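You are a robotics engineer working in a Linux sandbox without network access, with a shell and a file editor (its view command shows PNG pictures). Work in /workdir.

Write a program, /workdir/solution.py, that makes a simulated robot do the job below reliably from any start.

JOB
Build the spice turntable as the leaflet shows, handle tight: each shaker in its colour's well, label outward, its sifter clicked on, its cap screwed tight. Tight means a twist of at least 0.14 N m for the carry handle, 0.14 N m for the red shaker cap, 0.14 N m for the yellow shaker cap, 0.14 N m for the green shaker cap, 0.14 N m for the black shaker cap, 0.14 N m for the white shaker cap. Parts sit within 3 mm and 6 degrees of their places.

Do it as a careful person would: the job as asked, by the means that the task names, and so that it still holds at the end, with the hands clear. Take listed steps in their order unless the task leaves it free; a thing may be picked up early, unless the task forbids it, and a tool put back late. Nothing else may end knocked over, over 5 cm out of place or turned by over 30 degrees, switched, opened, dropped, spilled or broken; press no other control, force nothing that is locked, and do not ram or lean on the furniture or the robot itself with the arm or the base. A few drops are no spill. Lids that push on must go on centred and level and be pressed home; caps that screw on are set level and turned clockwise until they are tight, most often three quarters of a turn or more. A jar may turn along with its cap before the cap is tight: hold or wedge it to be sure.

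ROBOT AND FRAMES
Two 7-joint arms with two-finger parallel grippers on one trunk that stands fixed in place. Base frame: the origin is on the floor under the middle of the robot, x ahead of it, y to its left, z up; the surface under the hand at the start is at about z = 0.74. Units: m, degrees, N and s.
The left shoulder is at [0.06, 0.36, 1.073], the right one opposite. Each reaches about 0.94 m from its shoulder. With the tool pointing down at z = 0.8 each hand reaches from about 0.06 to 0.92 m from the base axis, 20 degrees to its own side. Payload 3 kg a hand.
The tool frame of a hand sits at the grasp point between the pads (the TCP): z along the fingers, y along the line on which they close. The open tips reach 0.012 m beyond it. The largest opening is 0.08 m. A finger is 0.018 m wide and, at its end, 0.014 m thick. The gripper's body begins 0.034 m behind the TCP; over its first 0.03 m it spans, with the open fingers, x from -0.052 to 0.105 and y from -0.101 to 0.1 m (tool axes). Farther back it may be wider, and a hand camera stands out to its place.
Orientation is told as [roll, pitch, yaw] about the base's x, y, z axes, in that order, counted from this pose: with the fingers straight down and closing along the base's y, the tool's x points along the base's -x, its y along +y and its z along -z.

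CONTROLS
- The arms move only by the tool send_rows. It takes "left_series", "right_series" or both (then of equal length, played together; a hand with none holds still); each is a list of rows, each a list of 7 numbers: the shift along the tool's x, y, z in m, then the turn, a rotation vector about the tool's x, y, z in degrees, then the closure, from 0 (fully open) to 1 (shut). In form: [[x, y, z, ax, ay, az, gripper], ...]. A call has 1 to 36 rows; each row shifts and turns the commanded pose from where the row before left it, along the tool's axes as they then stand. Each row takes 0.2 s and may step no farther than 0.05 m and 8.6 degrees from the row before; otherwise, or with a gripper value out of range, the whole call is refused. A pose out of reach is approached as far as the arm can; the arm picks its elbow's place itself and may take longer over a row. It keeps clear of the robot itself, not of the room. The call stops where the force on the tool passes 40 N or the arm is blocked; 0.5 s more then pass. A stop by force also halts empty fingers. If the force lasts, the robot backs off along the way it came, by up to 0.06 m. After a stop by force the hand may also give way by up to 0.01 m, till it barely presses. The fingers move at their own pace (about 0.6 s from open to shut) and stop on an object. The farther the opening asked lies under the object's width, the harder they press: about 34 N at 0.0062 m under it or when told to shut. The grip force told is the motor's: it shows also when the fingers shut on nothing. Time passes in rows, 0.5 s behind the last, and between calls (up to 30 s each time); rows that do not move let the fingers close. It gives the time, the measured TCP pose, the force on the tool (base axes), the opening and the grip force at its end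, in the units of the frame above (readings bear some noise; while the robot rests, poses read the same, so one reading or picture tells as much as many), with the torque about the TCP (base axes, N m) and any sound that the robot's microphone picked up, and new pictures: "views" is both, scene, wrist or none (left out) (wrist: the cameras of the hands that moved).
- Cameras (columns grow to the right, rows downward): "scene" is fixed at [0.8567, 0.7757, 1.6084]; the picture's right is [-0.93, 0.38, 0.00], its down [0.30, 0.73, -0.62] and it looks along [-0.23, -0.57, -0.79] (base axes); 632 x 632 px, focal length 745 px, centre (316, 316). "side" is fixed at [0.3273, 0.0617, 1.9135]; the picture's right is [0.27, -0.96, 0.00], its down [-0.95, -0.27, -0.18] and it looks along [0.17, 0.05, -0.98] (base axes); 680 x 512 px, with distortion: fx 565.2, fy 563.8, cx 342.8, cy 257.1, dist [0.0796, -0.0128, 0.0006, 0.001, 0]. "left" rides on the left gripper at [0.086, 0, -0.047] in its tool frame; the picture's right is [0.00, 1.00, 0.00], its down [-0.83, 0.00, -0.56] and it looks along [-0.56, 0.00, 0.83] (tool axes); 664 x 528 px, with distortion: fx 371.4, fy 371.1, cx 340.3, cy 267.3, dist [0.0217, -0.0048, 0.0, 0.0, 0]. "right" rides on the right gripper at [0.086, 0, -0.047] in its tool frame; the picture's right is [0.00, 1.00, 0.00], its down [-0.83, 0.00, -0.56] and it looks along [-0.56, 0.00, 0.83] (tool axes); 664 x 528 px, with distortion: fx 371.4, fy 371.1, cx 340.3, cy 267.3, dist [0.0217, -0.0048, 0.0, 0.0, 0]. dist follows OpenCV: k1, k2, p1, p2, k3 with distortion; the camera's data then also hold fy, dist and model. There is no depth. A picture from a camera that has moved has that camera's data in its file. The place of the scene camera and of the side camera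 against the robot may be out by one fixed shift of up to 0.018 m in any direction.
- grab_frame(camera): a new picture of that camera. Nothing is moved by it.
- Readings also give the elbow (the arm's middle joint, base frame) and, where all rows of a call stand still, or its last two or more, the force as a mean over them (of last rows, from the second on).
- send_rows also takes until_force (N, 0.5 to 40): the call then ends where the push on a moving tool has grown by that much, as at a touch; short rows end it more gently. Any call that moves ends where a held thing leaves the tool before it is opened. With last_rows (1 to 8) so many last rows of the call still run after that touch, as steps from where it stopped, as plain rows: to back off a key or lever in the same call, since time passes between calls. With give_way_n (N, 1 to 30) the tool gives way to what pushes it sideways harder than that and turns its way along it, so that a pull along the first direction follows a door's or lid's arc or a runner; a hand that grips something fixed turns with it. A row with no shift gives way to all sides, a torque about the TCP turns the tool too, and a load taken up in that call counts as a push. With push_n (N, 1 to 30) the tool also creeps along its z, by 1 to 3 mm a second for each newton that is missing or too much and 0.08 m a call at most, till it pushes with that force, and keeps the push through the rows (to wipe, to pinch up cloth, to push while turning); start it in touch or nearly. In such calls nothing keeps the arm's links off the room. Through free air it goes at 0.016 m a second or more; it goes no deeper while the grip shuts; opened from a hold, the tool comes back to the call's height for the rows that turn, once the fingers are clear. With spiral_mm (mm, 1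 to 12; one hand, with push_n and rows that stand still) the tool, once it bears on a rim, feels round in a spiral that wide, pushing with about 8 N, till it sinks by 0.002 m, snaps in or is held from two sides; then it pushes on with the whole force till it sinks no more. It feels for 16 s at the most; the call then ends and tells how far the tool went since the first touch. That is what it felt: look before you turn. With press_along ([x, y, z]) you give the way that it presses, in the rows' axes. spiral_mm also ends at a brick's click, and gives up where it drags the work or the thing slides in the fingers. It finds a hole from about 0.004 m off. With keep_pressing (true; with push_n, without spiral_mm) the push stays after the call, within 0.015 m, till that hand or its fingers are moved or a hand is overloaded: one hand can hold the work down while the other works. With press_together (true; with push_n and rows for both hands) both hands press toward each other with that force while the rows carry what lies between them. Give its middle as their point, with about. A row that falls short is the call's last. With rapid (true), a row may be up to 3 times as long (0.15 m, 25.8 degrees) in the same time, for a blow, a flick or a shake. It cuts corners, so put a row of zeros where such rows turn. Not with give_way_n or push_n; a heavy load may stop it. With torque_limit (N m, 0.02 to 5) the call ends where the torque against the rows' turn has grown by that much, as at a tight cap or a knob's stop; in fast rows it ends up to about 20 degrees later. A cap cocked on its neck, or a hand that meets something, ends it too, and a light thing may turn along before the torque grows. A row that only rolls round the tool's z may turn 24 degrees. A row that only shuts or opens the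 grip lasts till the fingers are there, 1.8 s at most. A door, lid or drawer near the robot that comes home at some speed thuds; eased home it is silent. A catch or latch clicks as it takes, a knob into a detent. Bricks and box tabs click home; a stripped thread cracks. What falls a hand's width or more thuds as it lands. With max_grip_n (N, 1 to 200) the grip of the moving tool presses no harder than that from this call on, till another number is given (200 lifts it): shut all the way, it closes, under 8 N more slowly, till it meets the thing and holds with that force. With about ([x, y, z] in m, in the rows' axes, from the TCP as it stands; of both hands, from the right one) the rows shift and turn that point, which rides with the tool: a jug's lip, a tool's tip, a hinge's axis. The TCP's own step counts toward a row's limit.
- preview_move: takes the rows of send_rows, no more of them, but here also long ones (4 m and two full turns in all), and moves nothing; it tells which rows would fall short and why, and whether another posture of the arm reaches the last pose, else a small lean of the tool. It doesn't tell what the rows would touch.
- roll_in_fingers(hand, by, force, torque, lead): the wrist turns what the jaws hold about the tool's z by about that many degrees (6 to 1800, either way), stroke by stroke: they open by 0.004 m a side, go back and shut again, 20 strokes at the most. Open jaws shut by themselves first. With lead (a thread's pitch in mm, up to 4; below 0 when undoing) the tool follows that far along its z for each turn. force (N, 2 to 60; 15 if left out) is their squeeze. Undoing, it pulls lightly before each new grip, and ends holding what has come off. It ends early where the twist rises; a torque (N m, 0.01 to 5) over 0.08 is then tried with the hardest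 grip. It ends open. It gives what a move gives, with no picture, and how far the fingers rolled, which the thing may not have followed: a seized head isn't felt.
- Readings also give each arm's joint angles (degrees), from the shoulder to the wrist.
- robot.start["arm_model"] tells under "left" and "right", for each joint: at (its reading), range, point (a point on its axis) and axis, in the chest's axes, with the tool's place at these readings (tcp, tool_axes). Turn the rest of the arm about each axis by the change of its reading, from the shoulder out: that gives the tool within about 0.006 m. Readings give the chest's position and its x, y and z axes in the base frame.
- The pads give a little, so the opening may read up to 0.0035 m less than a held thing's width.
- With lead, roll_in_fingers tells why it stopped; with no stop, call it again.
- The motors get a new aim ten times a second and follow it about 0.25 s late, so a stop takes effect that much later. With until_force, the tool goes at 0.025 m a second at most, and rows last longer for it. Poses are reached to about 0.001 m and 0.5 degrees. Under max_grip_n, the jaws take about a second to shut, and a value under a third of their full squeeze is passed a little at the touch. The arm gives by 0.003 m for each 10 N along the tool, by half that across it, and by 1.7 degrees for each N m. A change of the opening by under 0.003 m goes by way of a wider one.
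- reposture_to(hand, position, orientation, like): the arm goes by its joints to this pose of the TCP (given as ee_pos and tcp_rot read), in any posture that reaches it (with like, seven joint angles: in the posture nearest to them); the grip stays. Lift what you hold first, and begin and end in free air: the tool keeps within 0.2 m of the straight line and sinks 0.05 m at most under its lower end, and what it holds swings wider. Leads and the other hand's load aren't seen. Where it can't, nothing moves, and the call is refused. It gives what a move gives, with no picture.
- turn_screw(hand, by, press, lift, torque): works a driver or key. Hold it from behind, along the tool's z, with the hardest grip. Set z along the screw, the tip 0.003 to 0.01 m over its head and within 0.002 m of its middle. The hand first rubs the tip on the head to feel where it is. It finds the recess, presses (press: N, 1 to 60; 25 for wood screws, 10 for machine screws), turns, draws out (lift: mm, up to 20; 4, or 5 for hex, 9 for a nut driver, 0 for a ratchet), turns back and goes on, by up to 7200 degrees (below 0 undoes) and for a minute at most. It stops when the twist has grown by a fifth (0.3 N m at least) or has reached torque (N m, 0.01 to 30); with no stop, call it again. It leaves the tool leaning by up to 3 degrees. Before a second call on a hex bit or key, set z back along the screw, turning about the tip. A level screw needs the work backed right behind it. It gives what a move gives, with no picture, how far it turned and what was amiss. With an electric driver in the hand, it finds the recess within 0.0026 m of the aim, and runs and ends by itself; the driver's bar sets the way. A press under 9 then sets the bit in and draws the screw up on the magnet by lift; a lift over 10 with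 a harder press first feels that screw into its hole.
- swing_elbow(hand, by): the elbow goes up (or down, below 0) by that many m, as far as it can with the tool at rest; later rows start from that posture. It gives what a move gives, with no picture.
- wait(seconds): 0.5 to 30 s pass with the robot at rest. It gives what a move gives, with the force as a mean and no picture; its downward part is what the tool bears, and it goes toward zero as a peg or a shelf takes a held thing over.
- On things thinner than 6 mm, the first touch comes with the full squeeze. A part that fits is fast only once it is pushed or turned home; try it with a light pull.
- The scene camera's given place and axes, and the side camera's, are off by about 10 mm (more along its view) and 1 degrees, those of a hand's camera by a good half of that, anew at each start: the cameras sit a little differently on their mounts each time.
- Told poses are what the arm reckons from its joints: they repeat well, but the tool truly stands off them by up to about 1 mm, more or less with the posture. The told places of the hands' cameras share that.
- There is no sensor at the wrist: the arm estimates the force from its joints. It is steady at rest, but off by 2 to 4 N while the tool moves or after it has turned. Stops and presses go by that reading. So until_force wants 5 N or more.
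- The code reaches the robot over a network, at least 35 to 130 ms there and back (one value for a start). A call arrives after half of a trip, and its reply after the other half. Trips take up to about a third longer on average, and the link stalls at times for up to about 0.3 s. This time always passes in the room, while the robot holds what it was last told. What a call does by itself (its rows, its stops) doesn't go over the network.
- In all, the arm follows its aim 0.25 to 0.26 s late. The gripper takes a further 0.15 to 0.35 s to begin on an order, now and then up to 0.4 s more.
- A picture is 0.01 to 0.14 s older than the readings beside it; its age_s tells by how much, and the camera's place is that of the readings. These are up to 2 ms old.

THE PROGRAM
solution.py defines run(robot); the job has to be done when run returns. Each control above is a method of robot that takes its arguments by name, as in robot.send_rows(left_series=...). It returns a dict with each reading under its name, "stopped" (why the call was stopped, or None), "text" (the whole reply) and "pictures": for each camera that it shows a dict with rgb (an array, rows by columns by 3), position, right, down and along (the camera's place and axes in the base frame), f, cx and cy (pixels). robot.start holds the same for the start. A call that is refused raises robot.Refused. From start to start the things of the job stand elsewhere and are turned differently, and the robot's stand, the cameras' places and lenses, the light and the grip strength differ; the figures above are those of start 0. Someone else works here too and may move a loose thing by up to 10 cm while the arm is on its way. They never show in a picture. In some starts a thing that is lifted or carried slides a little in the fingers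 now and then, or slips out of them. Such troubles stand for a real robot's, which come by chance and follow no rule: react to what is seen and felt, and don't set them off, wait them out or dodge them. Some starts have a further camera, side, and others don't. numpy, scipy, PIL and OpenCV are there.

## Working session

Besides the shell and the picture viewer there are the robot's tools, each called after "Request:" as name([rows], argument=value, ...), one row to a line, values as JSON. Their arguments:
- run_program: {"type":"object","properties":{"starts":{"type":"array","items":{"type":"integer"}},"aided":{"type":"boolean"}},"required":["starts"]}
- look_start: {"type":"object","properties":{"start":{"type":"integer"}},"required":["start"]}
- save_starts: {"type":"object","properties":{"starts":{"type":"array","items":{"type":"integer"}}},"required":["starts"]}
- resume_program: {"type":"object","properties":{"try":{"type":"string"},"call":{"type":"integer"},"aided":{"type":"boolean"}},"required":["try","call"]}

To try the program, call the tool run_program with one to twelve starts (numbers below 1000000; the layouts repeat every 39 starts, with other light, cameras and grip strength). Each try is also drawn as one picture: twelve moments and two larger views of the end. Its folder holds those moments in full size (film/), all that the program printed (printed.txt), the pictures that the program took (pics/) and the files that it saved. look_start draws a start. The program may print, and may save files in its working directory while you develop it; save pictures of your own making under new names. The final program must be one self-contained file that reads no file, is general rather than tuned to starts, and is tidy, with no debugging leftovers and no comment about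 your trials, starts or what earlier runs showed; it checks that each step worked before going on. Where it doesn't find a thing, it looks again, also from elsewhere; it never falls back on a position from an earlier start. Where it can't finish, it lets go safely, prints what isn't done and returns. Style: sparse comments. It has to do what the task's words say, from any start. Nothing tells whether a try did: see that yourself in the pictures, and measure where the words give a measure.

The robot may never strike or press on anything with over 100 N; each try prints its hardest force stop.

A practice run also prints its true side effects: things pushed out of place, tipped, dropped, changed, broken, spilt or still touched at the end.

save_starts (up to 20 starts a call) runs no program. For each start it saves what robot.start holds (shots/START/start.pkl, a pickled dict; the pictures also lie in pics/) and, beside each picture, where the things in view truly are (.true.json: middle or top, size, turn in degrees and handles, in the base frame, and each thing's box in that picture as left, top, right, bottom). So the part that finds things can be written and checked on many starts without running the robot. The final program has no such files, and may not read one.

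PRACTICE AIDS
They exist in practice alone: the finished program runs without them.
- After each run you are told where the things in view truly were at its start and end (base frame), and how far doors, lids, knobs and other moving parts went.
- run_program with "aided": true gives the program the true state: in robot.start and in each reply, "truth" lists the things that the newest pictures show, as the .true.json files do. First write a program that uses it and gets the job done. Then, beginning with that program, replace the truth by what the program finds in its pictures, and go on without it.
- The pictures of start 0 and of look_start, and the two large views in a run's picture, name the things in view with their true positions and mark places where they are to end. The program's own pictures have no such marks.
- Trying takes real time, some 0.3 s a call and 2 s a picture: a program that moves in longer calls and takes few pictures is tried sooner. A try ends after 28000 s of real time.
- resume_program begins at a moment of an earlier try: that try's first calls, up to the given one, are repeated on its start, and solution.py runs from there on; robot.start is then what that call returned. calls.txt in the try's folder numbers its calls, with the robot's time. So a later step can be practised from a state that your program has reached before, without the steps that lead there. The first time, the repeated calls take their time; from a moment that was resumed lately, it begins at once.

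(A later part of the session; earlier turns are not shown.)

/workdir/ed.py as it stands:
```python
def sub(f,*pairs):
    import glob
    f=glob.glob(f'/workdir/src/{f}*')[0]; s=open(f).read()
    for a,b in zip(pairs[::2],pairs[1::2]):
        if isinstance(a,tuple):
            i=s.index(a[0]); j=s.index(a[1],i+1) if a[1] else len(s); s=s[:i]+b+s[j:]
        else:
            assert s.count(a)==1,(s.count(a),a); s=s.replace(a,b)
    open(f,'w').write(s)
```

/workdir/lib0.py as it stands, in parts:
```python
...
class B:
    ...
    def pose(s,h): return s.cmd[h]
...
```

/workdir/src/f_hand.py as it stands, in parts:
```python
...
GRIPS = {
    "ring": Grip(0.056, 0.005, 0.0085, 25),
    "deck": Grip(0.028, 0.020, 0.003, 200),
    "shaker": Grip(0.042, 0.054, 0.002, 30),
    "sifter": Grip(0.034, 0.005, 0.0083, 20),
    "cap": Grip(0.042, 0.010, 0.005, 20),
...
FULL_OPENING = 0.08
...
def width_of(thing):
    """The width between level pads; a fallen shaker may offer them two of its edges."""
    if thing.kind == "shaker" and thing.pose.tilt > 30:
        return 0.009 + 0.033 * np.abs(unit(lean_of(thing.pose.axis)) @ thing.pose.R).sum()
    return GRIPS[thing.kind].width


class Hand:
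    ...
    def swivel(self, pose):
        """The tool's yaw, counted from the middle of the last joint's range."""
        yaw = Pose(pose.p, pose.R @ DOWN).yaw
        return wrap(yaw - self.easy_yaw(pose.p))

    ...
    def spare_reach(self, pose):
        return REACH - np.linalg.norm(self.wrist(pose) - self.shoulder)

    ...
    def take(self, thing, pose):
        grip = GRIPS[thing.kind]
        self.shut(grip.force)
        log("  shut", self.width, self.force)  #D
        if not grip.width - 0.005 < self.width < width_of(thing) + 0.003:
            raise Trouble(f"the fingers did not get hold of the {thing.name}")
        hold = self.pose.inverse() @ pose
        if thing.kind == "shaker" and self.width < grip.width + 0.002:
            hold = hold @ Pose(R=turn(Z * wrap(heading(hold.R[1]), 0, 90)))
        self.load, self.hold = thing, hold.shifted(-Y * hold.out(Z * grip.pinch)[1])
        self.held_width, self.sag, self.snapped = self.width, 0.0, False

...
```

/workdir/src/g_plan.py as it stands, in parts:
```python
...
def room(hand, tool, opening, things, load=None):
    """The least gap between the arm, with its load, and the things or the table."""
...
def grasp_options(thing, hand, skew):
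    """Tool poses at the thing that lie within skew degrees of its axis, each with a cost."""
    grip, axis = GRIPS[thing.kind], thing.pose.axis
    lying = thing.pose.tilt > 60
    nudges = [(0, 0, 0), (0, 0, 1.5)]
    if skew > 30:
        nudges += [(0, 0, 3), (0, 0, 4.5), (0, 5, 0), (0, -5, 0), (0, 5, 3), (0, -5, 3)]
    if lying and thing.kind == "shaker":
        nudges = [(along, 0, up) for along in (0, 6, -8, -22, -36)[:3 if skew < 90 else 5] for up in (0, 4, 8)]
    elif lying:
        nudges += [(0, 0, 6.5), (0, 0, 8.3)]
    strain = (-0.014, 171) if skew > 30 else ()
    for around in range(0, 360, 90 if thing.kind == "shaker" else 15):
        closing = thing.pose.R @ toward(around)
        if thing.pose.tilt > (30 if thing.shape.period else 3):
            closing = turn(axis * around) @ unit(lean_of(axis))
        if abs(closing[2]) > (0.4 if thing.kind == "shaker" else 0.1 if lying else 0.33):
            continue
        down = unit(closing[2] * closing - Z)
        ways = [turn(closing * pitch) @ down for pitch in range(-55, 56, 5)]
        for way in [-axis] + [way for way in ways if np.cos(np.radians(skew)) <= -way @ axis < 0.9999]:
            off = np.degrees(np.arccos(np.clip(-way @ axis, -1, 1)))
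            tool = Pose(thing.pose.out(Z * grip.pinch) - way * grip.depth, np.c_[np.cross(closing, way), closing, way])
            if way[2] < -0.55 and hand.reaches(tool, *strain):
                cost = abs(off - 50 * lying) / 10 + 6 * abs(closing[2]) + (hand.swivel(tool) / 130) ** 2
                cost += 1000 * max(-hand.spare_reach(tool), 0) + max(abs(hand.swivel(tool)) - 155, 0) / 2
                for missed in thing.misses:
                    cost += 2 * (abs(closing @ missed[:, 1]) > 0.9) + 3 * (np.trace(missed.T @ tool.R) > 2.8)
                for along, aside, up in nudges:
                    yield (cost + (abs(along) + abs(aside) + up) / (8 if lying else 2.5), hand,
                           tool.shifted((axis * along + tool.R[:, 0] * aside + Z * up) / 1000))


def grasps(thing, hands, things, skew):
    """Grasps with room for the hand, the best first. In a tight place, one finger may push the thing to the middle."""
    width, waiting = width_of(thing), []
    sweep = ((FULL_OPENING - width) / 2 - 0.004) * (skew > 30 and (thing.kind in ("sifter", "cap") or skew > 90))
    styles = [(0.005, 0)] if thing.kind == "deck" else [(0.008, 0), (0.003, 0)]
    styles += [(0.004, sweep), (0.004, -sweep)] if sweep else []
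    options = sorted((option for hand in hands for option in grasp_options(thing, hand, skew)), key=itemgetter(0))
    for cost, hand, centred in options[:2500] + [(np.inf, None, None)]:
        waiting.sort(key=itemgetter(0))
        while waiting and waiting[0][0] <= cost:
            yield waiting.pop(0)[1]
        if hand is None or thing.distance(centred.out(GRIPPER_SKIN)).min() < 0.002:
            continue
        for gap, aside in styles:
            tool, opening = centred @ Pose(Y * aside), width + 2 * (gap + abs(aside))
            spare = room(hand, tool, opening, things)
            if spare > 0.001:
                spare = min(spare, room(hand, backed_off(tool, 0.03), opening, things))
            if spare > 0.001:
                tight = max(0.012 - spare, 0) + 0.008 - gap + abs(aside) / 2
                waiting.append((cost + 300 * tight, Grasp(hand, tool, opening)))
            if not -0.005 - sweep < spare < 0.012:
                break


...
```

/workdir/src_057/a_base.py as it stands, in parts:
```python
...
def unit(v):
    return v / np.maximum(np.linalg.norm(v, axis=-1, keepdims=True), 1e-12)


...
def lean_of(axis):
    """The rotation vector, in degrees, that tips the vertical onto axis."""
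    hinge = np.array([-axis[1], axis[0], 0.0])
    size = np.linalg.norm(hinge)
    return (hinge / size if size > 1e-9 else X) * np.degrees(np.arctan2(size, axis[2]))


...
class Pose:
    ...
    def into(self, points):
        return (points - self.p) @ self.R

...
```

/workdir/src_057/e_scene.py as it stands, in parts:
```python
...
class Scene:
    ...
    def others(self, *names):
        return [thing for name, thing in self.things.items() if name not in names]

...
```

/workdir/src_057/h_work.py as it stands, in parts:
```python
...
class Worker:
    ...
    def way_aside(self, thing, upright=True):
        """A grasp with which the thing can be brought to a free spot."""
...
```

```bash
cd /workdir && python3 - <<'E'
from ed import sub
sub('g_', '''    for around in range(0, 360, 90 if thing.kind == "shaker" else 15):
''', '''    for around in arounds:
''',
'''    nudges = [(0, 0, 0), (0, 0, 1.5)]
    if skew > 30:
''', '''    arounds, nudges, strain = range(0, 360, thing.shape.period if thing.kind == "shaker" else 15), [(0, 0, 0), (0, 0, 1.5)], ()
    if skew > 30:
        strain = -0.014, 171
'''.replace('thing.shape.period if', '90 if'),
'''        nudges = [(along, 0, up) for along in (0, 6, -8, -22, -36)[:3 if skew < 90 else 5] for up in (0, 4, 8)]
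''', '''        alongs, rolls = ((0, 6, -8), (0,)) if skew < 90 else ((0, 6, -8, -22, -36), (0, 7, -7, 14, -14))
        arounds, nudges = map(sum, product((0, 180), rolls)), list(product(alongs, [0], (0, 4, 8)))
''',
'''    strain = (-0.014, 171) if skew > 30 else ()
''', '',
'''(skew > 30 and (thing.kind in ("sifter", "cap") or skew > 90))''', '''low''',
'''    sweep = ((FULL_OPENING''', '''    low = skew > 30 and thing.kind in ("sifter", "cap") or skew > 90 and thing.pose.tilt > 60
    sweep = ((FULL_OPENING''',
'+ 6 * abs(closing[2]) +', '+ (6 + 14 * lying) * abs(closing[2]) +')
sub('f_', 'self.width < width_of(thing) + 0.003:', 'self.width < width_of(thing) + 0.003 + 0.025 * abs(self.pose.R[2, 1]):')
E
sed -n '/^def grasp_options/,/^def deliveries/p' src/g_plan.py
timeout 280 python3 t26.py 150 lying; cat >> t24.py <<'E'
    g=W.way_aside(k) or W.way_aside(k,False); t=g.tool; print('GRASP',k.pose.into(t.p),'axis',t.axis,'closing',t.R[:,1],g.opening,'swivel',h.swivel(t),'reach',h.spare_reach(t),'gap',room(h,t,g.opening,S.others(n)))
E
python3 t24.py | grep GRASP
```

```text
def grasp_options(thing, hand, skew):
    """Tool poses at the thing that lie within skew degrees of its axis, each with a cost."""
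    grip, axis = GRIPS[thing.kind], thing.pose.axis
    lying = thing.pose.tilt > 60
    arounds, nudges, strain = range(0, 360, 90 if thing.kind == "shaker" else 15), [(0, 0, 0), (0, 0, 1.5)], ()
    if skew > 30:
        strain = -0.014, 171
        nudges += [(0, 0, 3), (0, 0, 4.5), (0, 5, 0), (0, -5, 0), (0, 5, 3), (0, -5, 3)]
    if lying and thing.kind == "shaker":
        alongs, rolls = ((0, 6, -8), (0,)) if skew < 90 else ((0, 6, -8, -22, -36), (0, 7, -7, 14, -14))
        arounds, nudges = map(sum, product((0, 180), rolls)), list(product(alongs, [0], (0, 4, 8)))
    elif lying:
        nudges += [(0, 0, 6.5), (0, 0, 8.3)]
    for around in arounds:
        closing = thing.pose.R @ toward(around)
        if thing.pose.tilt > (30 if thing.shape.period else 3):
            closing = turn(axis * around) @ unit(lean_of(axis))
        if abs(closing[2]) > (0.4 if thing.kind == "shaker" else 0.1 if lying else 0.33):
            continue
        down = unit(closing[2] * closing - Z)
        ways = [turn(closing * pitch) @ down for pitch in range(-55, 56, 5)]
        for way in [-axis] + [way for way in ways if np.cos(np.radians(skew)) <= -way @ axis < 0.9999]:
            off = np.degrees(np.arccos(np.clip(-way @ axis, -1, 1)))
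            tool = Pose(thing.pose.out(Z * grip.pinch) - way * grip.depth, np.c_[np.cross(closing, way), closing, way])
            if way[2] < -0.55 and hand.reaches(tool, *strain):
                cost = abs(off - 50 * lying) / 10 + (6 + 14 * lying) * abs(closing[2]) + (hand.swivel(tool) / 130) ** 2
                cost += 1000 * max(-hand.spare_reach(tool), 0) + max(abs(hand.swivel(tool)) - 155, 0) / 2
                for missed in thing.misses:
                    cost += 2 * (abs(closing @ missed[:, 1]) > 0.9) + 3 * (np.trace(missed.T @ tool.R) > 2.8)
                for along, aside, up in nudges:
                    yield (cost + (abs(along) + abs(aside) + up) / (8 if lying else 2.5), hand,
                           tool.shifted((axis * along + tool.R[:, 0] * aside + Z * up) / 1000))


def grasps(thing, hands, things, skew):
    """Grasps with room for the hand, the best first. In a tight place, one finger may push the thing to the middle."""
    width, waiting = width_of(thing), []
    low = skew > 30 and thing.kind in ("sifter", "cap") or skew > 90 and thing.pose.tilt > 60
    sweep = ((FULL_OPENING - width) / 2 - 0.004) * low
    styles = [(0.005, 0)] if thing.kind == "deck" else [(0.008, 0), (0.003, 0)]
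    styles += [(0.004, sweep), (0.004, -sweep)] if sweep else []
    options = sorted((option for hand in hands for option in grasp_options(thing, hand, skew)), key=itemgetter(0))
    for cost, hand, centred in options[:2500] + [(np.inf, None, None)]:
        waiting.sort(key=itemgetter(0))
        while waiting and waiting[0][0] <= cost:
            yield waiting.pop(0)[1]
        if hand is None or thing.distance(centred.out(GRIPPER_SKIN)).min() < 0.002:
            continue
        for gap, aside in styles:
            tool, opening = centred @ Pose(Y * aside), width + 2 * (gap + abs(aside))
            spare = room(hand, tool, opening, things)
            if spare > 0.001:
                spare = min(spare, room(hand, backed_off(tool, 0.03), opening, things))
            if spare > 0.001:
                tight = max(0.012 - spare, 0) + 0.008 - gap + abs(aside) / 2
                waiting.append((cost + 300 * tight, Grasp(hand, tool, opening)))
            if not -0.005 - sweep < spare < 0.012:
                break


def deliveries(hand, thing, hold, seats, things, swivel=0.0):
lying 5 of 150 47 worst 5
   [105.2 -133.7] gap 93 r 0.877 yaw 49 
   [42.2 -131.1] gap 88 r 0.857 yaw -77 
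   [89.6 -98.8] gap 56 r 0.866 yaw 119 
   [-33.1 -76.5] gap 56 r 0.866 yaw 131 
   [100.0 -66.4] gap 25 r 0.865 yaw 71 
GRASP [-0.0038 -0.0038  0.0159] axis [ 0.456   0.4531 -0.766 ] closing [ 0.7048 -0.7094  0.    ] 0.05 swivel 166.13336879677934 reach 0.004328473923350895 gap 0.01134126232333524
GRASP [-0.0059 -0.0004  0.0535] axis [ 0.3296  0.1138 -0.9372] closing [0.3796 0.893  0.2419] 0.05811731582716232 swivel -82.4699591551082 reach 0.007512116082492026 gap 0.0035459383856534816
```

```bash
cd /workdir && python3 - <<'E'
from ed import sub
sub('f_', ('def width_of(thing):', 'class Hand:'), '''def width_of(thing, tool=None):
    """The width between the tool's pads, or between level ones; a fallen shaker may offer them two of its edges."""
    if thing.kind == "shaker" and thing.pose.tilt > 30:
        closing = tool.R[:, 1] if tool else unit(lean_of(thing.pose.axis))
        return 0.009 + 0.033 * np.abs(closing @ thing.pose.R).sum()
    return GRIPS[thing.kind].width


''', 'width_of(thing) + 0.003 + 0.025 * abs(self.pose.R[2, 1]):', 'width_of(thing, self.pose) + 0.003:')
sub('g_', ('    width, waiting = width_of(thing), []', '    options = sorted('), '''    pushable = skew > 30 and thing.kind in ("sifter", "cap") or skew > 90 and thing.pose.tilt > 60
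    styles = [(0.005, 0)] if thing.kind == "deck" else [(0.008, 0), (0.003, 0)] + [(0.004, 1), (0.004, -1)] * pushable
    waiting = []
''', '''        for gap, aside in styles:
            tool, opening = centred @ Pose(Y * aside), width + 2 * (gap + abs(aside))
''', '''        width = width_of(thing, centred)
        sweep = ((FULL_OPENING - width) / 2 - 0.004) * pushable
        for gap, side in styles:
            aside = side * sweep
            tool, opening = centred @ Pose(Y * aside), width + 2 * (gap + abs(aside))
''')
E
python3 t24.py | grep GRASP
for f in $(grep -lE "(sifter|cap) slipped" runs/04[3456]_*/log.txt runs/05[267]_*/log.txt); do echo "== $f"; grep -E -B4 -A6 "TROUBLE the .*(sifter|cap) slipped" $f | grep -E "slipped|refound|set down|above|stop" | cut -c1-130; done | head -70
```

```text
GRASP [-0.0038 -0.0038  0.0159] axis [ 0.456   0.4531 -0.766 ] closing [ 0.7048 -0.7094  0.    ] 0.05 swivel 166.13336879677934 reach 0.004328473923350895 gap 0.01134126232333524
GRASP [-0.0059 -0.0004  0.0535] axis [ 0.3296  0.1138 -0.9372] closing [0.3796 0.893  0.2419] 0.06491732562490984 swivel -82.4699591551082 reach 0.007512116082492026 gap 0.0035459383856534816
== runs/046_start61/log.txt
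374 391 set down red sifter [ 0.351 -0.11   0.754] swivel 4 lean [0. 0. 0.]
378 398 TROUBLE the red sifter slipped out of the fingers
396 415 refound red sifter [ 0.767 -0.092  0.757] tilt 0 match 0.89 err [1.4 0.4 0.9] tilt 0 dyaw -0
467 491 set down white sifter [ 0.35  -0.11   0.753] swivel -2 lean [ 2. -0.  0.]
471 496 TROUBLE the white sifter slipped out of the fingers
485 507 refound white sifter [ 0.466 -0.058  0.745] tilt 0 match 0.80
566 608 TROUBLE the yellow sifter slipped out of the fingers
579 616 refound yellow sifter [0.492 0.285 0.756] tilt 0 match 0.89 err [0.8 0.7 0.0] tilt 0 dyaw -0
622 654 set down black sifter [ 0.35  -0.11   0.754] swivel 4 lean [-2.  1.  0.]
626 659 TROUBLE the black sifter slipped out of the fingers
640 669 refound black sifter [ 0.631 -0.233  0.744] tilt 0 match 0.79 err [-0.2 0.6 0.5] tilt 0 dyaw -0
708 738 TROUBLE the green sifter slipped out of the fingers
721 747 refound green sifter [0.405 0.02  0.744] tilt 0 match 0.89 err [1.3 0.2 0.0] tilt 0 dyaw 0
== runs/046_start62/log.txt
605 639 set down white cap [ 0.45  -0.161  0.755] swivel -27 lean [-0.  0.  0.]
609 644 TROUBLE the white cap slipped out of the fingers
623 655 refound white cap [ 0.76  -0.158  0.762] tilt 0 match 0.73
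717 770 set down red cap [ 0.449 -0.241  0.754] swivel -17 lean [-0.  0.  0.]
721 775 TROUBLE the red cap slipped out of the fingers
735 785 refound red cap [ 0.772 -0.242  0.762] tilt 0 match 0.73 err [0.0 0.3 0.1] tilt 0 dyaw 0
821 889 set down black cap [ 0.45  -0.26   0.755] swivel 1 lean [ 0. -0.  0.]
825 896 TROUBLE the black cap slipped out of the fingers
839 907 refound black cap [ 0.702 -0.284  0.751] tilt 0 match 0.76 err [-0.2 0.2 0.7] tilt 0 dyaw -0
925 1011 set down yellow cap [ 0.449 -0.16   0.755] swivel -42 lean [ 5. -9.  0.]
929 1018 TROUBLE the yellow cap slipped out of the fingers
943 1028 refound yellow cap [ 0.754 -0.15   0.763] tilt 0 match 0.76 err [-0.7 -0.2 0.6] tilt 0 dyaw -0
1028 1138 TROUBLE the green cap slipped out of the fingers
1041 1147 refound green cap [ 0.59  -0.062  0.761] tilt 0 match 0.84 err [0.8 0.2 -0.9] tilt 0 dyaw -0
== runs/046_start66/log.txt
137 149 set down green sifter [0.451 0.011 0.754] swivel 2 lean [ 0. -0.  0.]
141 154 TROUBLE the green sifter slipped out of the fingers
159 172 refound green sifter [0.549 0.009 0.744] tilt 0 match 0.78 err [-0.3 0.4 0.0] tilt 180 dyaw -0
575 634 set down black sifter [ 0.531 -0.21   0.753] swivel -3 lean [ 0. -0.  0.]
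579 639 TROUBLE the black sifter slipped out of the fingers
593 650 refound black sifter [ 0.694 -0.377  0.744] tilt 0 match 0.76 err [-0.3 0.5 0.0] tilt 0 dyaw 0
662 717 set down white sifter [ 0.531 -0.21   0.753] swivel -3 lean [-0.  0.  0.]
666 724 TROUBLE the white sifter slipped out of the fingers
680 735 refound white sifter [ 0.734 -0.266  0.757] tilt 0 match 0.81 err [-33.8 -68.9 0.5] tilt 0 dyaw -0
842 949 TROUBLE the red sifter slipped out of the fingers
845 953    stop left  [3.1 0.4 -1.6] [-0.1 -0.2 -0. ] [-0.4  2.3 -4.9]
857 962 refound red sifter [ 0.539 -0.084  0.745] tilt 0 match 0.85 err [0.6 0.4 0.6] tilt 0 dyaw 0
902 1005 set down yellow sifter [ 0.55  -0.091  0.753] swivel -29 lean [0. 0. 0.]
906 1010 TROUBLE the yellow sifter slipped out of the fingers
922 1025 refound yellow sifter [ 0.685 -0.135  0.756] tilt 0 match 0.79 err [0.4 0.2 0.0] tilt 180 dyaw -0
== runs/046_start67/log.txt
791 797 set down black cap [ 0.63  -0.109  0.767] swivel 6 lean [ 0. -0.  0.]
795 803 TROUBLE the black cap slipped out of the fingers
811 818 refound black cap [ 0.788 -0.101  0.761] tilt 0 match 0.81 err [1.0 -1.0 -0.8] tilt 0 dyaw 0
971 1005 TROUBLE the white cap slipped out of the fingers
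986 1017 refound white cap [ 0.352 -0.085  0.75 ] tilt 0 match 0.84
1062 1112 TROUBLE the red cap slipped out of the fingers
1075 1121 refound red cap [0.518 0.016 0.761] tilt 0 match 0.79 err [-0.3 -0.1 -0.6] tilt 0 dyaw 0
1148 1215 TROUBLE the green cap slipped out of the fingers
1161 1226 refound green cap [0.736 0.028 0.762] tilt 0 match 0.78 err [0.3 -0.1 -0.5] tilt 0 dyaw 0
1229 1320 TROUBLE the yellow cap slipped out of the fingers
1244 1333 refound yellow cap [ 0.55  -0.246  0.75 ] tilt 0 match 0.89 err [-0.2 0.8 0.1] tilt 0 dyaw 0
== runs/052_start79/log.txt
218 238 set down green cap [ 0.369 -0.11   0.755] swivel 6 lean [-0. -0.  0.]
220 240    stop right stopped in row 8 (right hand): the held thing left the tool; the commanded pose is now the measured one [-39
220 240 TROUBLE the green cap slipped out of the fingers
228 252    stop left  [0.1 -2.7 1.4] [-0.1  0.2 -0.1] [-0.7  1.9  1.7]
== runs/052_start85/log.txt
915 1102    stop left stopped in row 7 (left hand): the held thing left the tool; the commanded pose is now the measured one [231.
917 1102 set down red cap [ 0.45  -0.03   0.755] swivel -45 lean [0. 0. 0.]
919 1107 TROUBLE the red cap slipped out of the fingers
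935 1122 refound red cap [0.469 0.107 0.75 ] tilt 0 match 0.84 err [0.6 1.2 -0.3] tilt 180 dyaw 0
== runs/056_start86/log.txt
1156 1258    stop left stopped in row 3 (left hand): the held thing left the tool; the commanded pose is now the measured one [0.3
1156 1258 TROUBLE the black cap slipped
```

```bash
cd /workdir; ls; wc -l src/*; cat mk.py; cat ed.py
```

```text
ba0.py
cal0.npy
dev.py
ed.py
exp.txt
exp1.py
exp_head.py
inject.py
lg.sh
lib0.py
m1.py
m2.py
m3.py
margins.py
meas.py
mk.py
mont.py
pics
runs
shots
shots.py
solution.py
src
src_044
src_045
src_046
src_052
src_057
start0
stats.py
t1.py
t10.py
t11.py
t12.py
t13.py
t14.py
t15.py
t16.py
t17.py
t18.py
t19.py
t2.py
t20.py
t21.py
t22.py
t22b.py
t23.py
t24.py
t25.py
t26.py
t2b.py
t3.py
t4.py
t5.py
t6.py
t7.py
t8.py
t9.py
v
  109 src/a_base.py
  179 src/b_shapes.py
  235 src/d_see.py
  221 src/e_scene.py
  230 src/f_hand.py
  159 src/g_plan.py
  365 src/h_work.py
  408 src/i_build.py
   46 src/z_debug.py
 1952 total
import glob,sys
a=sys.argv[1:]
s=''.join(open(f).read() for f in sorted(glob.glob('/workdir/src/[a-y]_*.py')))
if a==['final']: s=''.join(l for l in s.splitlines(True) if not l.rstrip().endswith('#D')).replace('#F ','')
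else: s+=open('/workdir/src/z_debug.py').read()+'RESUME = %r\n'%('/workdir/runs/%s/state_%s.pkl'%tuple(a) if a else None)
open('/workdir/solution.py','w').write(s); compile(s,'s','exec'); print(len(s.splitlines()),'lines')
def sub(f,*pairs):
    import glob
    f=glob.glob(f'/workdir/src/{f}*')[0]; s=open(f).read()
    for a,b in zip(pairs[::2],pairs[1::2]):
        if isinstance(a,tuple):
            i=s.index(a[0]); j=s.index(a[1],i+1) if a[1] else len(s); s=s[:i]+b+s[j:]
        else:
            assert s.count(a)==1,(s.count(a),a); s=s.replace(a,b)
    open(f,'w').write(s)
```

```bash
cd /workdir; cat src/i_build.py
```

```text
# ---------------------------------------------------------------- the job

# for each kind: how high it sits on its base, and how far it slides on from first touch
SEATS = {"ring": (0.018, 0.045), "deck": (0.027, 0.036), "shaker": (0.007, 0.018),
         "sifter": (0.076, 0.006), "cap": (-0.0025, 0.0115), "handle": (0.032, 0.004)}
# how far a part sinks in one turn, how many degrees it turns before it begins to tighten, and a squeeze
# with which the pads slip at well over the twist asked for, but before the turntable is dragged along
Thread = namedtuple("Thread", "lead free squeeze")
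THREADS = {"cap": Thread(0.003, 515, 21), "handle": Thread(0.001, 1410, 29)}
TIGHT = 0.14


class Builder(Worker):
    def base_of(self, thing):
        return self.scene[{"ring": "foot", "deck": "foot", "shaker": "deck", "handle": "deck",
                           "sifter": f"{thing.colour} shaker", "cap": f"{thing.colour} sifter"}[thing.kind]]

    def seat(self, thing, yaw=0.0):
        """Where the part belongs; only a shaker's seat sets its yaw."""
        seat = self.base_of(thing).pose @ Pose(Z * SEATS[thing.kind][0])
        return seat @ WELLS[thing.colour] if thing.kind == "shaker" else seat.spun(yaw - seat.yaw)

    def swung(self, pose, angle):
        """Where a pose on the deck gets to as the deck turns by the angle."""
        deck = self.scene["deck"].pose
        return deck.spun(angle) @ deck.inverse() @ pose

    def delivery(self, thing, hold):
        seat, base = self.seat(thing), self.base_of(thing)
        seats = [seat] if thing.kind == "shaker" else any_way_round(seat)
        things = self.scene.others(thing.name, base.name, f"{thing.colour} shaker")
        swivel = 130.0 if thing.kind in ("cap", "handle") else 20.0 * self.main.side
        return next(deliveries(self.main, thing, hold, seats, things, swivel), None)

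    def way_to_seat(self, thing):
        """A grasp with which the main hand can bring the thing straight to its seat."""
        hand, skew = self.main, 16 if thing.kind in ("ring", "deck") else 0
        if thing.pose.tilt > 3 and thing.kind in ("sifter", "cap", "handle"):
            return None
        for grasp in islice(grasps(thing, [hand], self.scene.others(thing.name), skew), 12):
            if thing.kind == "shaker" and not (thing.labelled or self.find_label(thing)):
                return None
            if (self.delivery(thing, grasp.tool.inverse() @ thing.pose)
                    and self.can_follow(hand, above(hand, grasp.tool), grasp.tool)):
                return grasp
        return None

    def fetch(self, name):
        """Gets the thing into the main hand, held so that it can go to its seat."""
        for _ in range(6):
            if name not in self.scene.things:
                self.search()
            thing = self.scene[name]
            grasp = self.way_to_seat(thing)
            if grasp is None:
                self.move_aside(thing)
                continue
            self.pick(thing, grasp)
            if not thing.inverted:
                return
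            self.set_down(self.pass_over(self.main))
        raise Trouble(f"the {name} could not be taken up")

    def carry_along(self, base, pose):
        """Notes a new pose for a fitted part, and for all that sits on it."""
        for name in self.mounted:
            thing = self.scene[name]
            if self.base_of(thing) is base:
                self.carry_along(thing, pose @ base.pose.inverse() @ thing.pose)
        base.pose = pose

    def measure_base(self, base, views):
        others = [thing for thing in self.scene.others(base.name) if thing is not self.main.load]
        guesses = [base.pose.spun(angle) for angle in range(-30, 31, 3)] if base.kind == "deck" else ()
        seen = refit(base, views, (3, 3, 0.1, 0.01, 0.01, 3), others, guesses)
        log("  base", base.name, mm(seen.pose.p - base.pose.p), round(wrap(seen.pose.yaw - base.pose.yaw), 1), round(seen.match, 2), len(views))  #D
        if seen.match < 0.3:
            raise SeatMoved(f"the {base.name} is not where it was")
        self.carry_along(base, seen.pose)
        report("  true", base)  #D

    def find_deck(self):
        """Measures the fitted deck from afar, wherever it has got to, and returns the views."""
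        deck = self.scene["deck"]
        views, others = self.circle(self.main, deck.middle + Z * 0.03, 3), self.scene.others("deck")
        relief = Relief(views, deck.pose.p[:2] - 0.22, deck.pose.p[:2] + 0.22)
        rims = [Thing("rim", deck.pose), *relief.candidates("rim", [Pose(deck.pose.p * Z)], 6)]
        rim = max((refit(rim, views, LEVEL, others) for rim in rims), key=attrgetter("match"))
        self.carry_along(self.scene["foot"], self.scene["foot"].pose.shifted(at(rim.pose.p - deck.pose.p, 0)))
        self.measure_base(deck, views)
        return views

    def aim_at_seat(self, thing):
        """Measures the held part and its seat, and returns the tool's pose with the part seated."""
        hand, base, slide = self.main, self.base_of(thing), SEATS[thing.kind][1]
        tool = self.delivery(thing, hand.hold)
        if tool is None:
            raise Trouble(f"the seat of the {thing.name} is out of reach")
        views = [] if thing.kind == "deck" else self.steep_view(hand, tool, slide + 0.06)
        self.travel(hand, tool.shifted(Z * (slide + 0.025)))
        views.append(hand.look())
        if not self.check_hold(hand, views[-1]):
            raise Trouble(f"the {thing.name} does not sit well in the fingers")
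        if thing.colour:
            self.measure_base(self.scene["deck"], views)
        if thing.kind not in ("deck", "shaker"):
            self.measure_base(base, views)
        return self.seat(thing, (tool @ hand.hold).yaw) @ hand.hold.inverse()

    def insert(self, thing):
        hand, slide = self.main, SEATS[thing.kind][1]
        for shifts in ([0 * X], [0 * X, *toward(np.arange(6) * 60.0) * 0.0017]):
            tool = self.aim_at_seat(thing)
            for shift in shifts:
                goal = tool.shifted(shift)
                hand.move(goal.shifted(Z * (slide + 0.004)))
                log("  above", mm(hand.pose.p - goal.p))  #D
                high = hand.land(goal)
                log("  down", round(high * 1000, 1), mm(hand.pose.p - goal.p))  #D
                if abs(high) < 0.0045 and self.engage(thing, high):
                    thing.pose = self.seat(thing, (tool @ hand.hold).yaw)
                    return
                hand.move(hand.aim.at_height(goal.p[2] + slide + 0.004))
        raise Trouble(f"the {thing.name} did not go on")

    def engage(self, thing, high):
        """Tells whether a part that came to rest so high over its seat is on; the handle must take the thread."""
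        hand = self.main
        if thing.kind == "sifter":
            return hand.snapped or high < 0.002
        if thing.kind == "handle":
            thing.turned = 0.0
            self.stroke(thing, 270)
            seated, before = hand.aim, hand.pose.p[2]
            hand.send(seated.shifted(Z * 0.003), step=0.0015)
            risen = hand.pose.p[2] - before
            log("  pull", hand.force, round(risen * 1000, 1))  #D
            hand.send(seated)
            return risen < 0.0018
        return True

    def click(self, sifter):
        """Presses a sifter home with the fingertips."""
        hand = self.main
        tool = Pose(sifter.pose.out(Z * (sifter.shape.height + TIP)), hand.aim.R)
        self.travel(hand, tool.shifted(Z * 0.03), 0.004)
        hand.land(tool)
        if not hand.snapped:
            hand.press(0.006)
        hand.send(tool.shifted(Z * 0.04), 0.046, step=0.02)
        log("  CLICK", hand.snapped)  #D
        if not hand.snapped:
            raise Trouble(f"the {sifter.name} did not click on")

    def twist(self, thing):
        """The twist against the hand. As the deck spins freely, a cap's twist also shows as a sideways push."""
        hand, twists = self.main, []
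        for again in range(2):
            if again:
                hand.note(self.robot.wait(seconds=0.6))
            push = np.cross(hand.force, thing.pose.p - self.scene["deck"].pose.p)[2]
            twists += [hand.torque[2], push] if thing.kind == "cap" else [hand.torque[2]]
        return np.mean(twists)

    def stroke(self, thing, angle, squeeze=200):
        """Turns the held part down its thread, and tells whether it went all the way."""
        hand, before, thread = self.main, self.main.aim, THREADS[thing.kind]
        angle = min(angle, hand.swivel(before) + 135)
        poses = [(before @ hand.hold).spun(-step).shifted(-Z * thread.lead * step / 360) @ hand.hold.inverse()
                 for step in np.linspace(0, angle, int(abs(angle) / 8.2) + 2)[1:]]
        went = hand.send(*poses[:5], max_grip_n=squeeze)
        if went and poses[5:]:
            went = hand.send(*poses[5:], torque_limit=0.4)
        thing.turned += hand.swivel(before) - hand.swivel(hand.pose)
        thing.pose = self.seat(thing).shifted(-Z * thread.lead * min(thing.turned, thread.free) / 360)
        return went

    def follow(self, thing):
        """Checks that a fitted part is in place; a cap also shows how far the deck has turned."""
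        hand, deck = self.main, self.scene["deck"]
        guesses = [self.swung(thing.pose, angle) for angle in range(-21, 7, 3) if thing.colour]

        def sight(views):
            seen = refit(thing, views, (2, 2, 1, 0.02, 0.02, 2), self.scene.others(*self.mounted), guesses)
            report(f"  follow {mm(seen.pose.p - thing.pose.p)}", seen)  #D
            return seen.match > 0.3 and seen.pose.p[2] < thing.pose.p[2] + 0.006 and seen

        seen = sight([hand.look()]) or sight(self.circle(hand, thing.middle, 3, 0.22))
        if not seen:
            self.mounted.remove(thing.name)
            self.lose(thing)
        if thing.kind == "cap":
            angle = wrap(heading(seen.pose.p - deck.pose.p) - heading(thing.pose.p - deck.pose.p))
            self.carry_along(deck, deck.pose.spun(angle))
        if thing.kind in THREADS:
            thing.pose = seen.pose

    def regrip(self, thing, swivel, squeeze):
        hand, grip = self.main, GRIPS[thing.kind]

        def tool():
            pinch = thing.pose.out(Z * (grip.pinch + grip.depth))
            return Pose(pinch, tool_axes(hand.easy_yaw(pinch) + swivel))

        if np.linalg.norm(hand.pose.p - tool().p) > 0.015:
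            self.travel(hand, tool().shifted(Z * 0.04), grip.width + 0.014)
            self.follow(thing)
            hand.reach_down(tool(), thing)
        hand.move(Pose(tool().p, hand.aim.R), tool())
        hand.shut(squeeze)
        if abs(hand.width - grip.width + 0.001) > 0.003:
            raise Trouble(f"the fingers lost the {thing.name}")
        hand.hold = Pose(R=DOWN)

    def screw(self, thing):
        """Runs the part down its thread, then tightens it in short strokes until it resists."""
        hand, thread = self.main, THREADS[thing.kind]
        went, twists = True, [0.0] * 4
        for _ in range(thread.free // 60 + 12):
            swivel, angle, squeeze = 135, thread.free - thing.turned, 200
            tightening = hand.opening and (angle < 15 or not went)
            if tightening:
                # With the pads across the deck's way, a tight cap cannot roll out of them.
                outward = heading(thing.pose.p - self.scene["deck"].pose.p)
                swivel, angle = wrap(outward - hand.easy_yaw(thing.pose.p), -15, 180) + 16, 36
                squeeze = thread.squeeze + 3 * sum(int(twist > TIGHT / 2) for twist in twists[-3:])
            if hand.opening:
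                self.regrip(thing, swivel, squeeze)
            went = self.stroke(thing, angle, squeeze)
            wound = self.twist(thing) if tightening else 0.0
            self.release(hand, thing)
            if tightening:
                twists.append(wound - self.twist(thing))
            log("  stroke to %.0f turned %.0f twist %.2f" % (hand.swivel(hand.pose), thing.turned, twists[-1] * bool(tightening)), went, truth_of(thing))  #D
            self.follow(thing)
            if (twists[-1] > 2 * TIGHT and thing.turned > thread.free or min(twists[-2:]) > 1.4 * TIGHT
                    or np.mean(twists[-4:]) > 1.15 * TIGHT):
                hand.send(backed_off(hand.aim, 0.05), step=0.025)
                return
        raise Trouble(f"the {thing.name} did not get tight")

    def install(self, name):
        hand = self.main
        if name not in self.mounted:
            if name in ("ring", "deck"):
                self.clear_round_foot()
            self.fetch(name)
            self.insert(hand.load)
            self.mounted.append(name)
        thing = self.scene[name]
        if thing.kind in THREADS:
            return self.screw(thing)
        self.let_go(hand, thing)
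        self.follow(thing)
        if thing.kind == "sifter" and not hand.snapped:
            self.click(thing)
        if thing.kind == "deck":
            self.find_deck()

    def inspect(self):
        """Looks the finished turntable over, and strikes off what is no longer in its place."""
        views = self.find_deck()
        for top in [thing for thing in self.scene.others() if thing.kind in THREADS]:
            seen = refit(top, views, LEVEL, self.scene.others(top.name))
            report(f"inspect {mm(seen.pose.p - top.pose.p)}", seen)  #D
            if seen.certainty < 0.6:
                self.done = [name for name in self.done if name.split()[0] != top.name.split()[0]]

    def reach_over(self, colour, angle=0):
        """The reach that the main hand has to spare over a well, once the deck is turned by the angle."""
        well = self.scene["deck"].pose.spun(angle) @ WELLS[colour]
        return self.main.spare_reach(Pose(at(well.p, TABLE + 0.13), DOWN))

    def spin_deck(self, colours):
        """Turns the deck by a seated shaker, to bring the wells of these colours within reach."""
        hand, deck = self.main, self.scene["deck"]

        def cost(angle):
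            return sum(max(0.029 - self.reach_over(colour, angle), 0) for colour in colours) + abs(angle) * 1e-5

        shakers = [self.scene[name] for name in self.mounted if name.endswith("shaker")]
        for angle, shaker, side in product(sorted(range(-170, 171, 10), key=cost), shakers, range(0, 360, 90)):
            hold = Pose(Z * 0.062, tool_axes(side))
            arc = np.linspace(0, angle, abs(angle) // 5 + 1)
            tools = [self.swung(shaker.pose @ hold, step) for step in arc]
            if (all(hand.reaches(tool, 0.004) for tool in tools)
                    and all(room(hand, tool, 0.054, self.scene.others(*self.mounted)) > 0.005 for tool in tools[::2])):
                break
        else:
            raise Trouble("the deck cannot be turned")
        log("spin", angle, shaker.name, side)  #D
        views = self.steep_view(hand, tools[0], 0.1)
        self.travel(hand, tools[0].shifted(Z * 0.055), 0.054)
        views.append(hand.look())
        self.measure_base(deck, views)
        tool = self.seat(shaker) @ hold
        hand.reach_down(tool, shaker)
        hand.shut(15)
        hand.send(*(self.swung(tool, step) for step in arc[1:]))
        log("  spun", hand.force, hand.torque)  #D
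        self.let_go(hand, shaker)
        self.carry_along(deck, deck.pose.spun(angle))
        self.measure_base(deck, self.steep_view(hand, hand.aim, 0.05) or [hand.look()])

    def clear_round_foot(self):
        """Moves away the parts that the finished turntable would hem in, and measures the foot."""
        foot = self.scene["foot"]
        ghost = Thing("turntable", foot.pose)

        def hemmed_in(thing):
            things, skew = self.scene.others(thing.name) + [ghost], 76 if thing.pose.tilt > 60 else 20
            return apart(thing.middle, ghost.middle) < 0.2 and thing.kind not in ("ring", "deck") and (
                ghost.distance(thing.skin).min() < 0.008 or not next(grasps(thing, self.hands, things, skew), None))

        for _ in range(8):
            thing = next(filter(hemmed_in, self.loose()), None)
            if thing is None:
                break
            self.move_aside(thing)
        self.confirm(foot, self.circle(self.main, foot.middle, 2, 0.22))
        if "ring" in self.mounted:
            self.scene["ring"].pose = self.seat(self.scene["ring"])

    def attempt(self, step, *arguments):
        """Does a step, and after trouble clears the hands and does it again."""
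        trouble = None
        for _ in range(12):
            try:
                if trouble:
                    self.free_hands()
                if isinstance(trouble, SeatMoved) and "deck" in self.mounted:
                    self.find_deck()
                return step(*arguments)
            except (Trouble, self.robot.Refused) as caught:
                log("TROUBLE", caught)  #D
                trouble = caught
        raise Trouble(trouble)

    def free_hands(self):
        """Backs the hands off, looks for what they dropped and sets down what they still hold."""
        drops = []
        for hand in self.hands:
            hand.resync()
            carried = hand.load and hand.load.name not in self.mounted
            if carried and not hand.holds:
                del self.scene.things[hand.load.name]
                drops.append(hand.pose.p)
            if not (hand.opening or carried and hand.holds):
                hand.open(min(hand.width + 0.012, FULL_OPENING))
            if hand.pose.tilt < 100:
                hand.draw_back(hand.rest)
            elif hand.pose.p[2] < TABLE + 0.2:
                hand.send(within_reach(hand, backed_off(hand.aim, 0.05)), step=0.02)
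        for place in drops:
            self.search(place)
        for hand in self.hands:
            if hand.load:
                self.set_down(hand)

    def install_next(self, kind):
        """Fits a part of this kind, choosing one that is easy to reach and keeps the deck in balance."""
        def reach(name):
            return self.reach_over(name.split()[0]) if kind in COLOURED else 1

        def imbalance(name):
            shakers = {other for other in (name, *self.mounted) if other.endswith("shaker")}
            return round(np.linalg.norm(sum((WELLS[other.split()[0]].p for other in shakers), 0 * X)), 2)

        names = [name for name in self.left_to_do() if name.endswith(kind)]
        names = [name for name in names if name in self.mounted] or names
        if max(map(reach, names)) < 0.009:
            self.spin_deck([name.split()[0] for name in names])
        name = min(names, key=lambda name: (reach(name) < 0.009, imbalance(name), -reach(name)))
        self.install(name)
        self.done.append(name)

    def build(self):
        if not restore(self): self.attempt(self.survey)  #D
        #F self.attempt(self.survey)
        for name in self.left_to_do():
            checkpoint(self)  #D
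            self.attempt(self.install_next, name.split()[-1])
        self.attempt(self.inspect)

    def left_to_do(self):
        return [name for name in PARTS if name not in self.done]

    def withdraw(self):
        self.free_hands()
        for hand in self.hands:
            self.travel(hand, hand.rest)


def run(robot):
    robot = Logged(robot)  #D
    builder = Builder(robot)
    try:
        builder.build()
        final_look(builder)  #D
    except Trouble as trouble:
        print("Stopped:", trouble)
    try:
        builder.attempt(builder.withdraw)
    except Trouble as trouble:
        print("The hands are not clear:", trouble)
    left = builder.left_to_do()
    print("Not fitted: " + ", ".join(left) if left else "The turntable is built.")
    log("END")  #D
```

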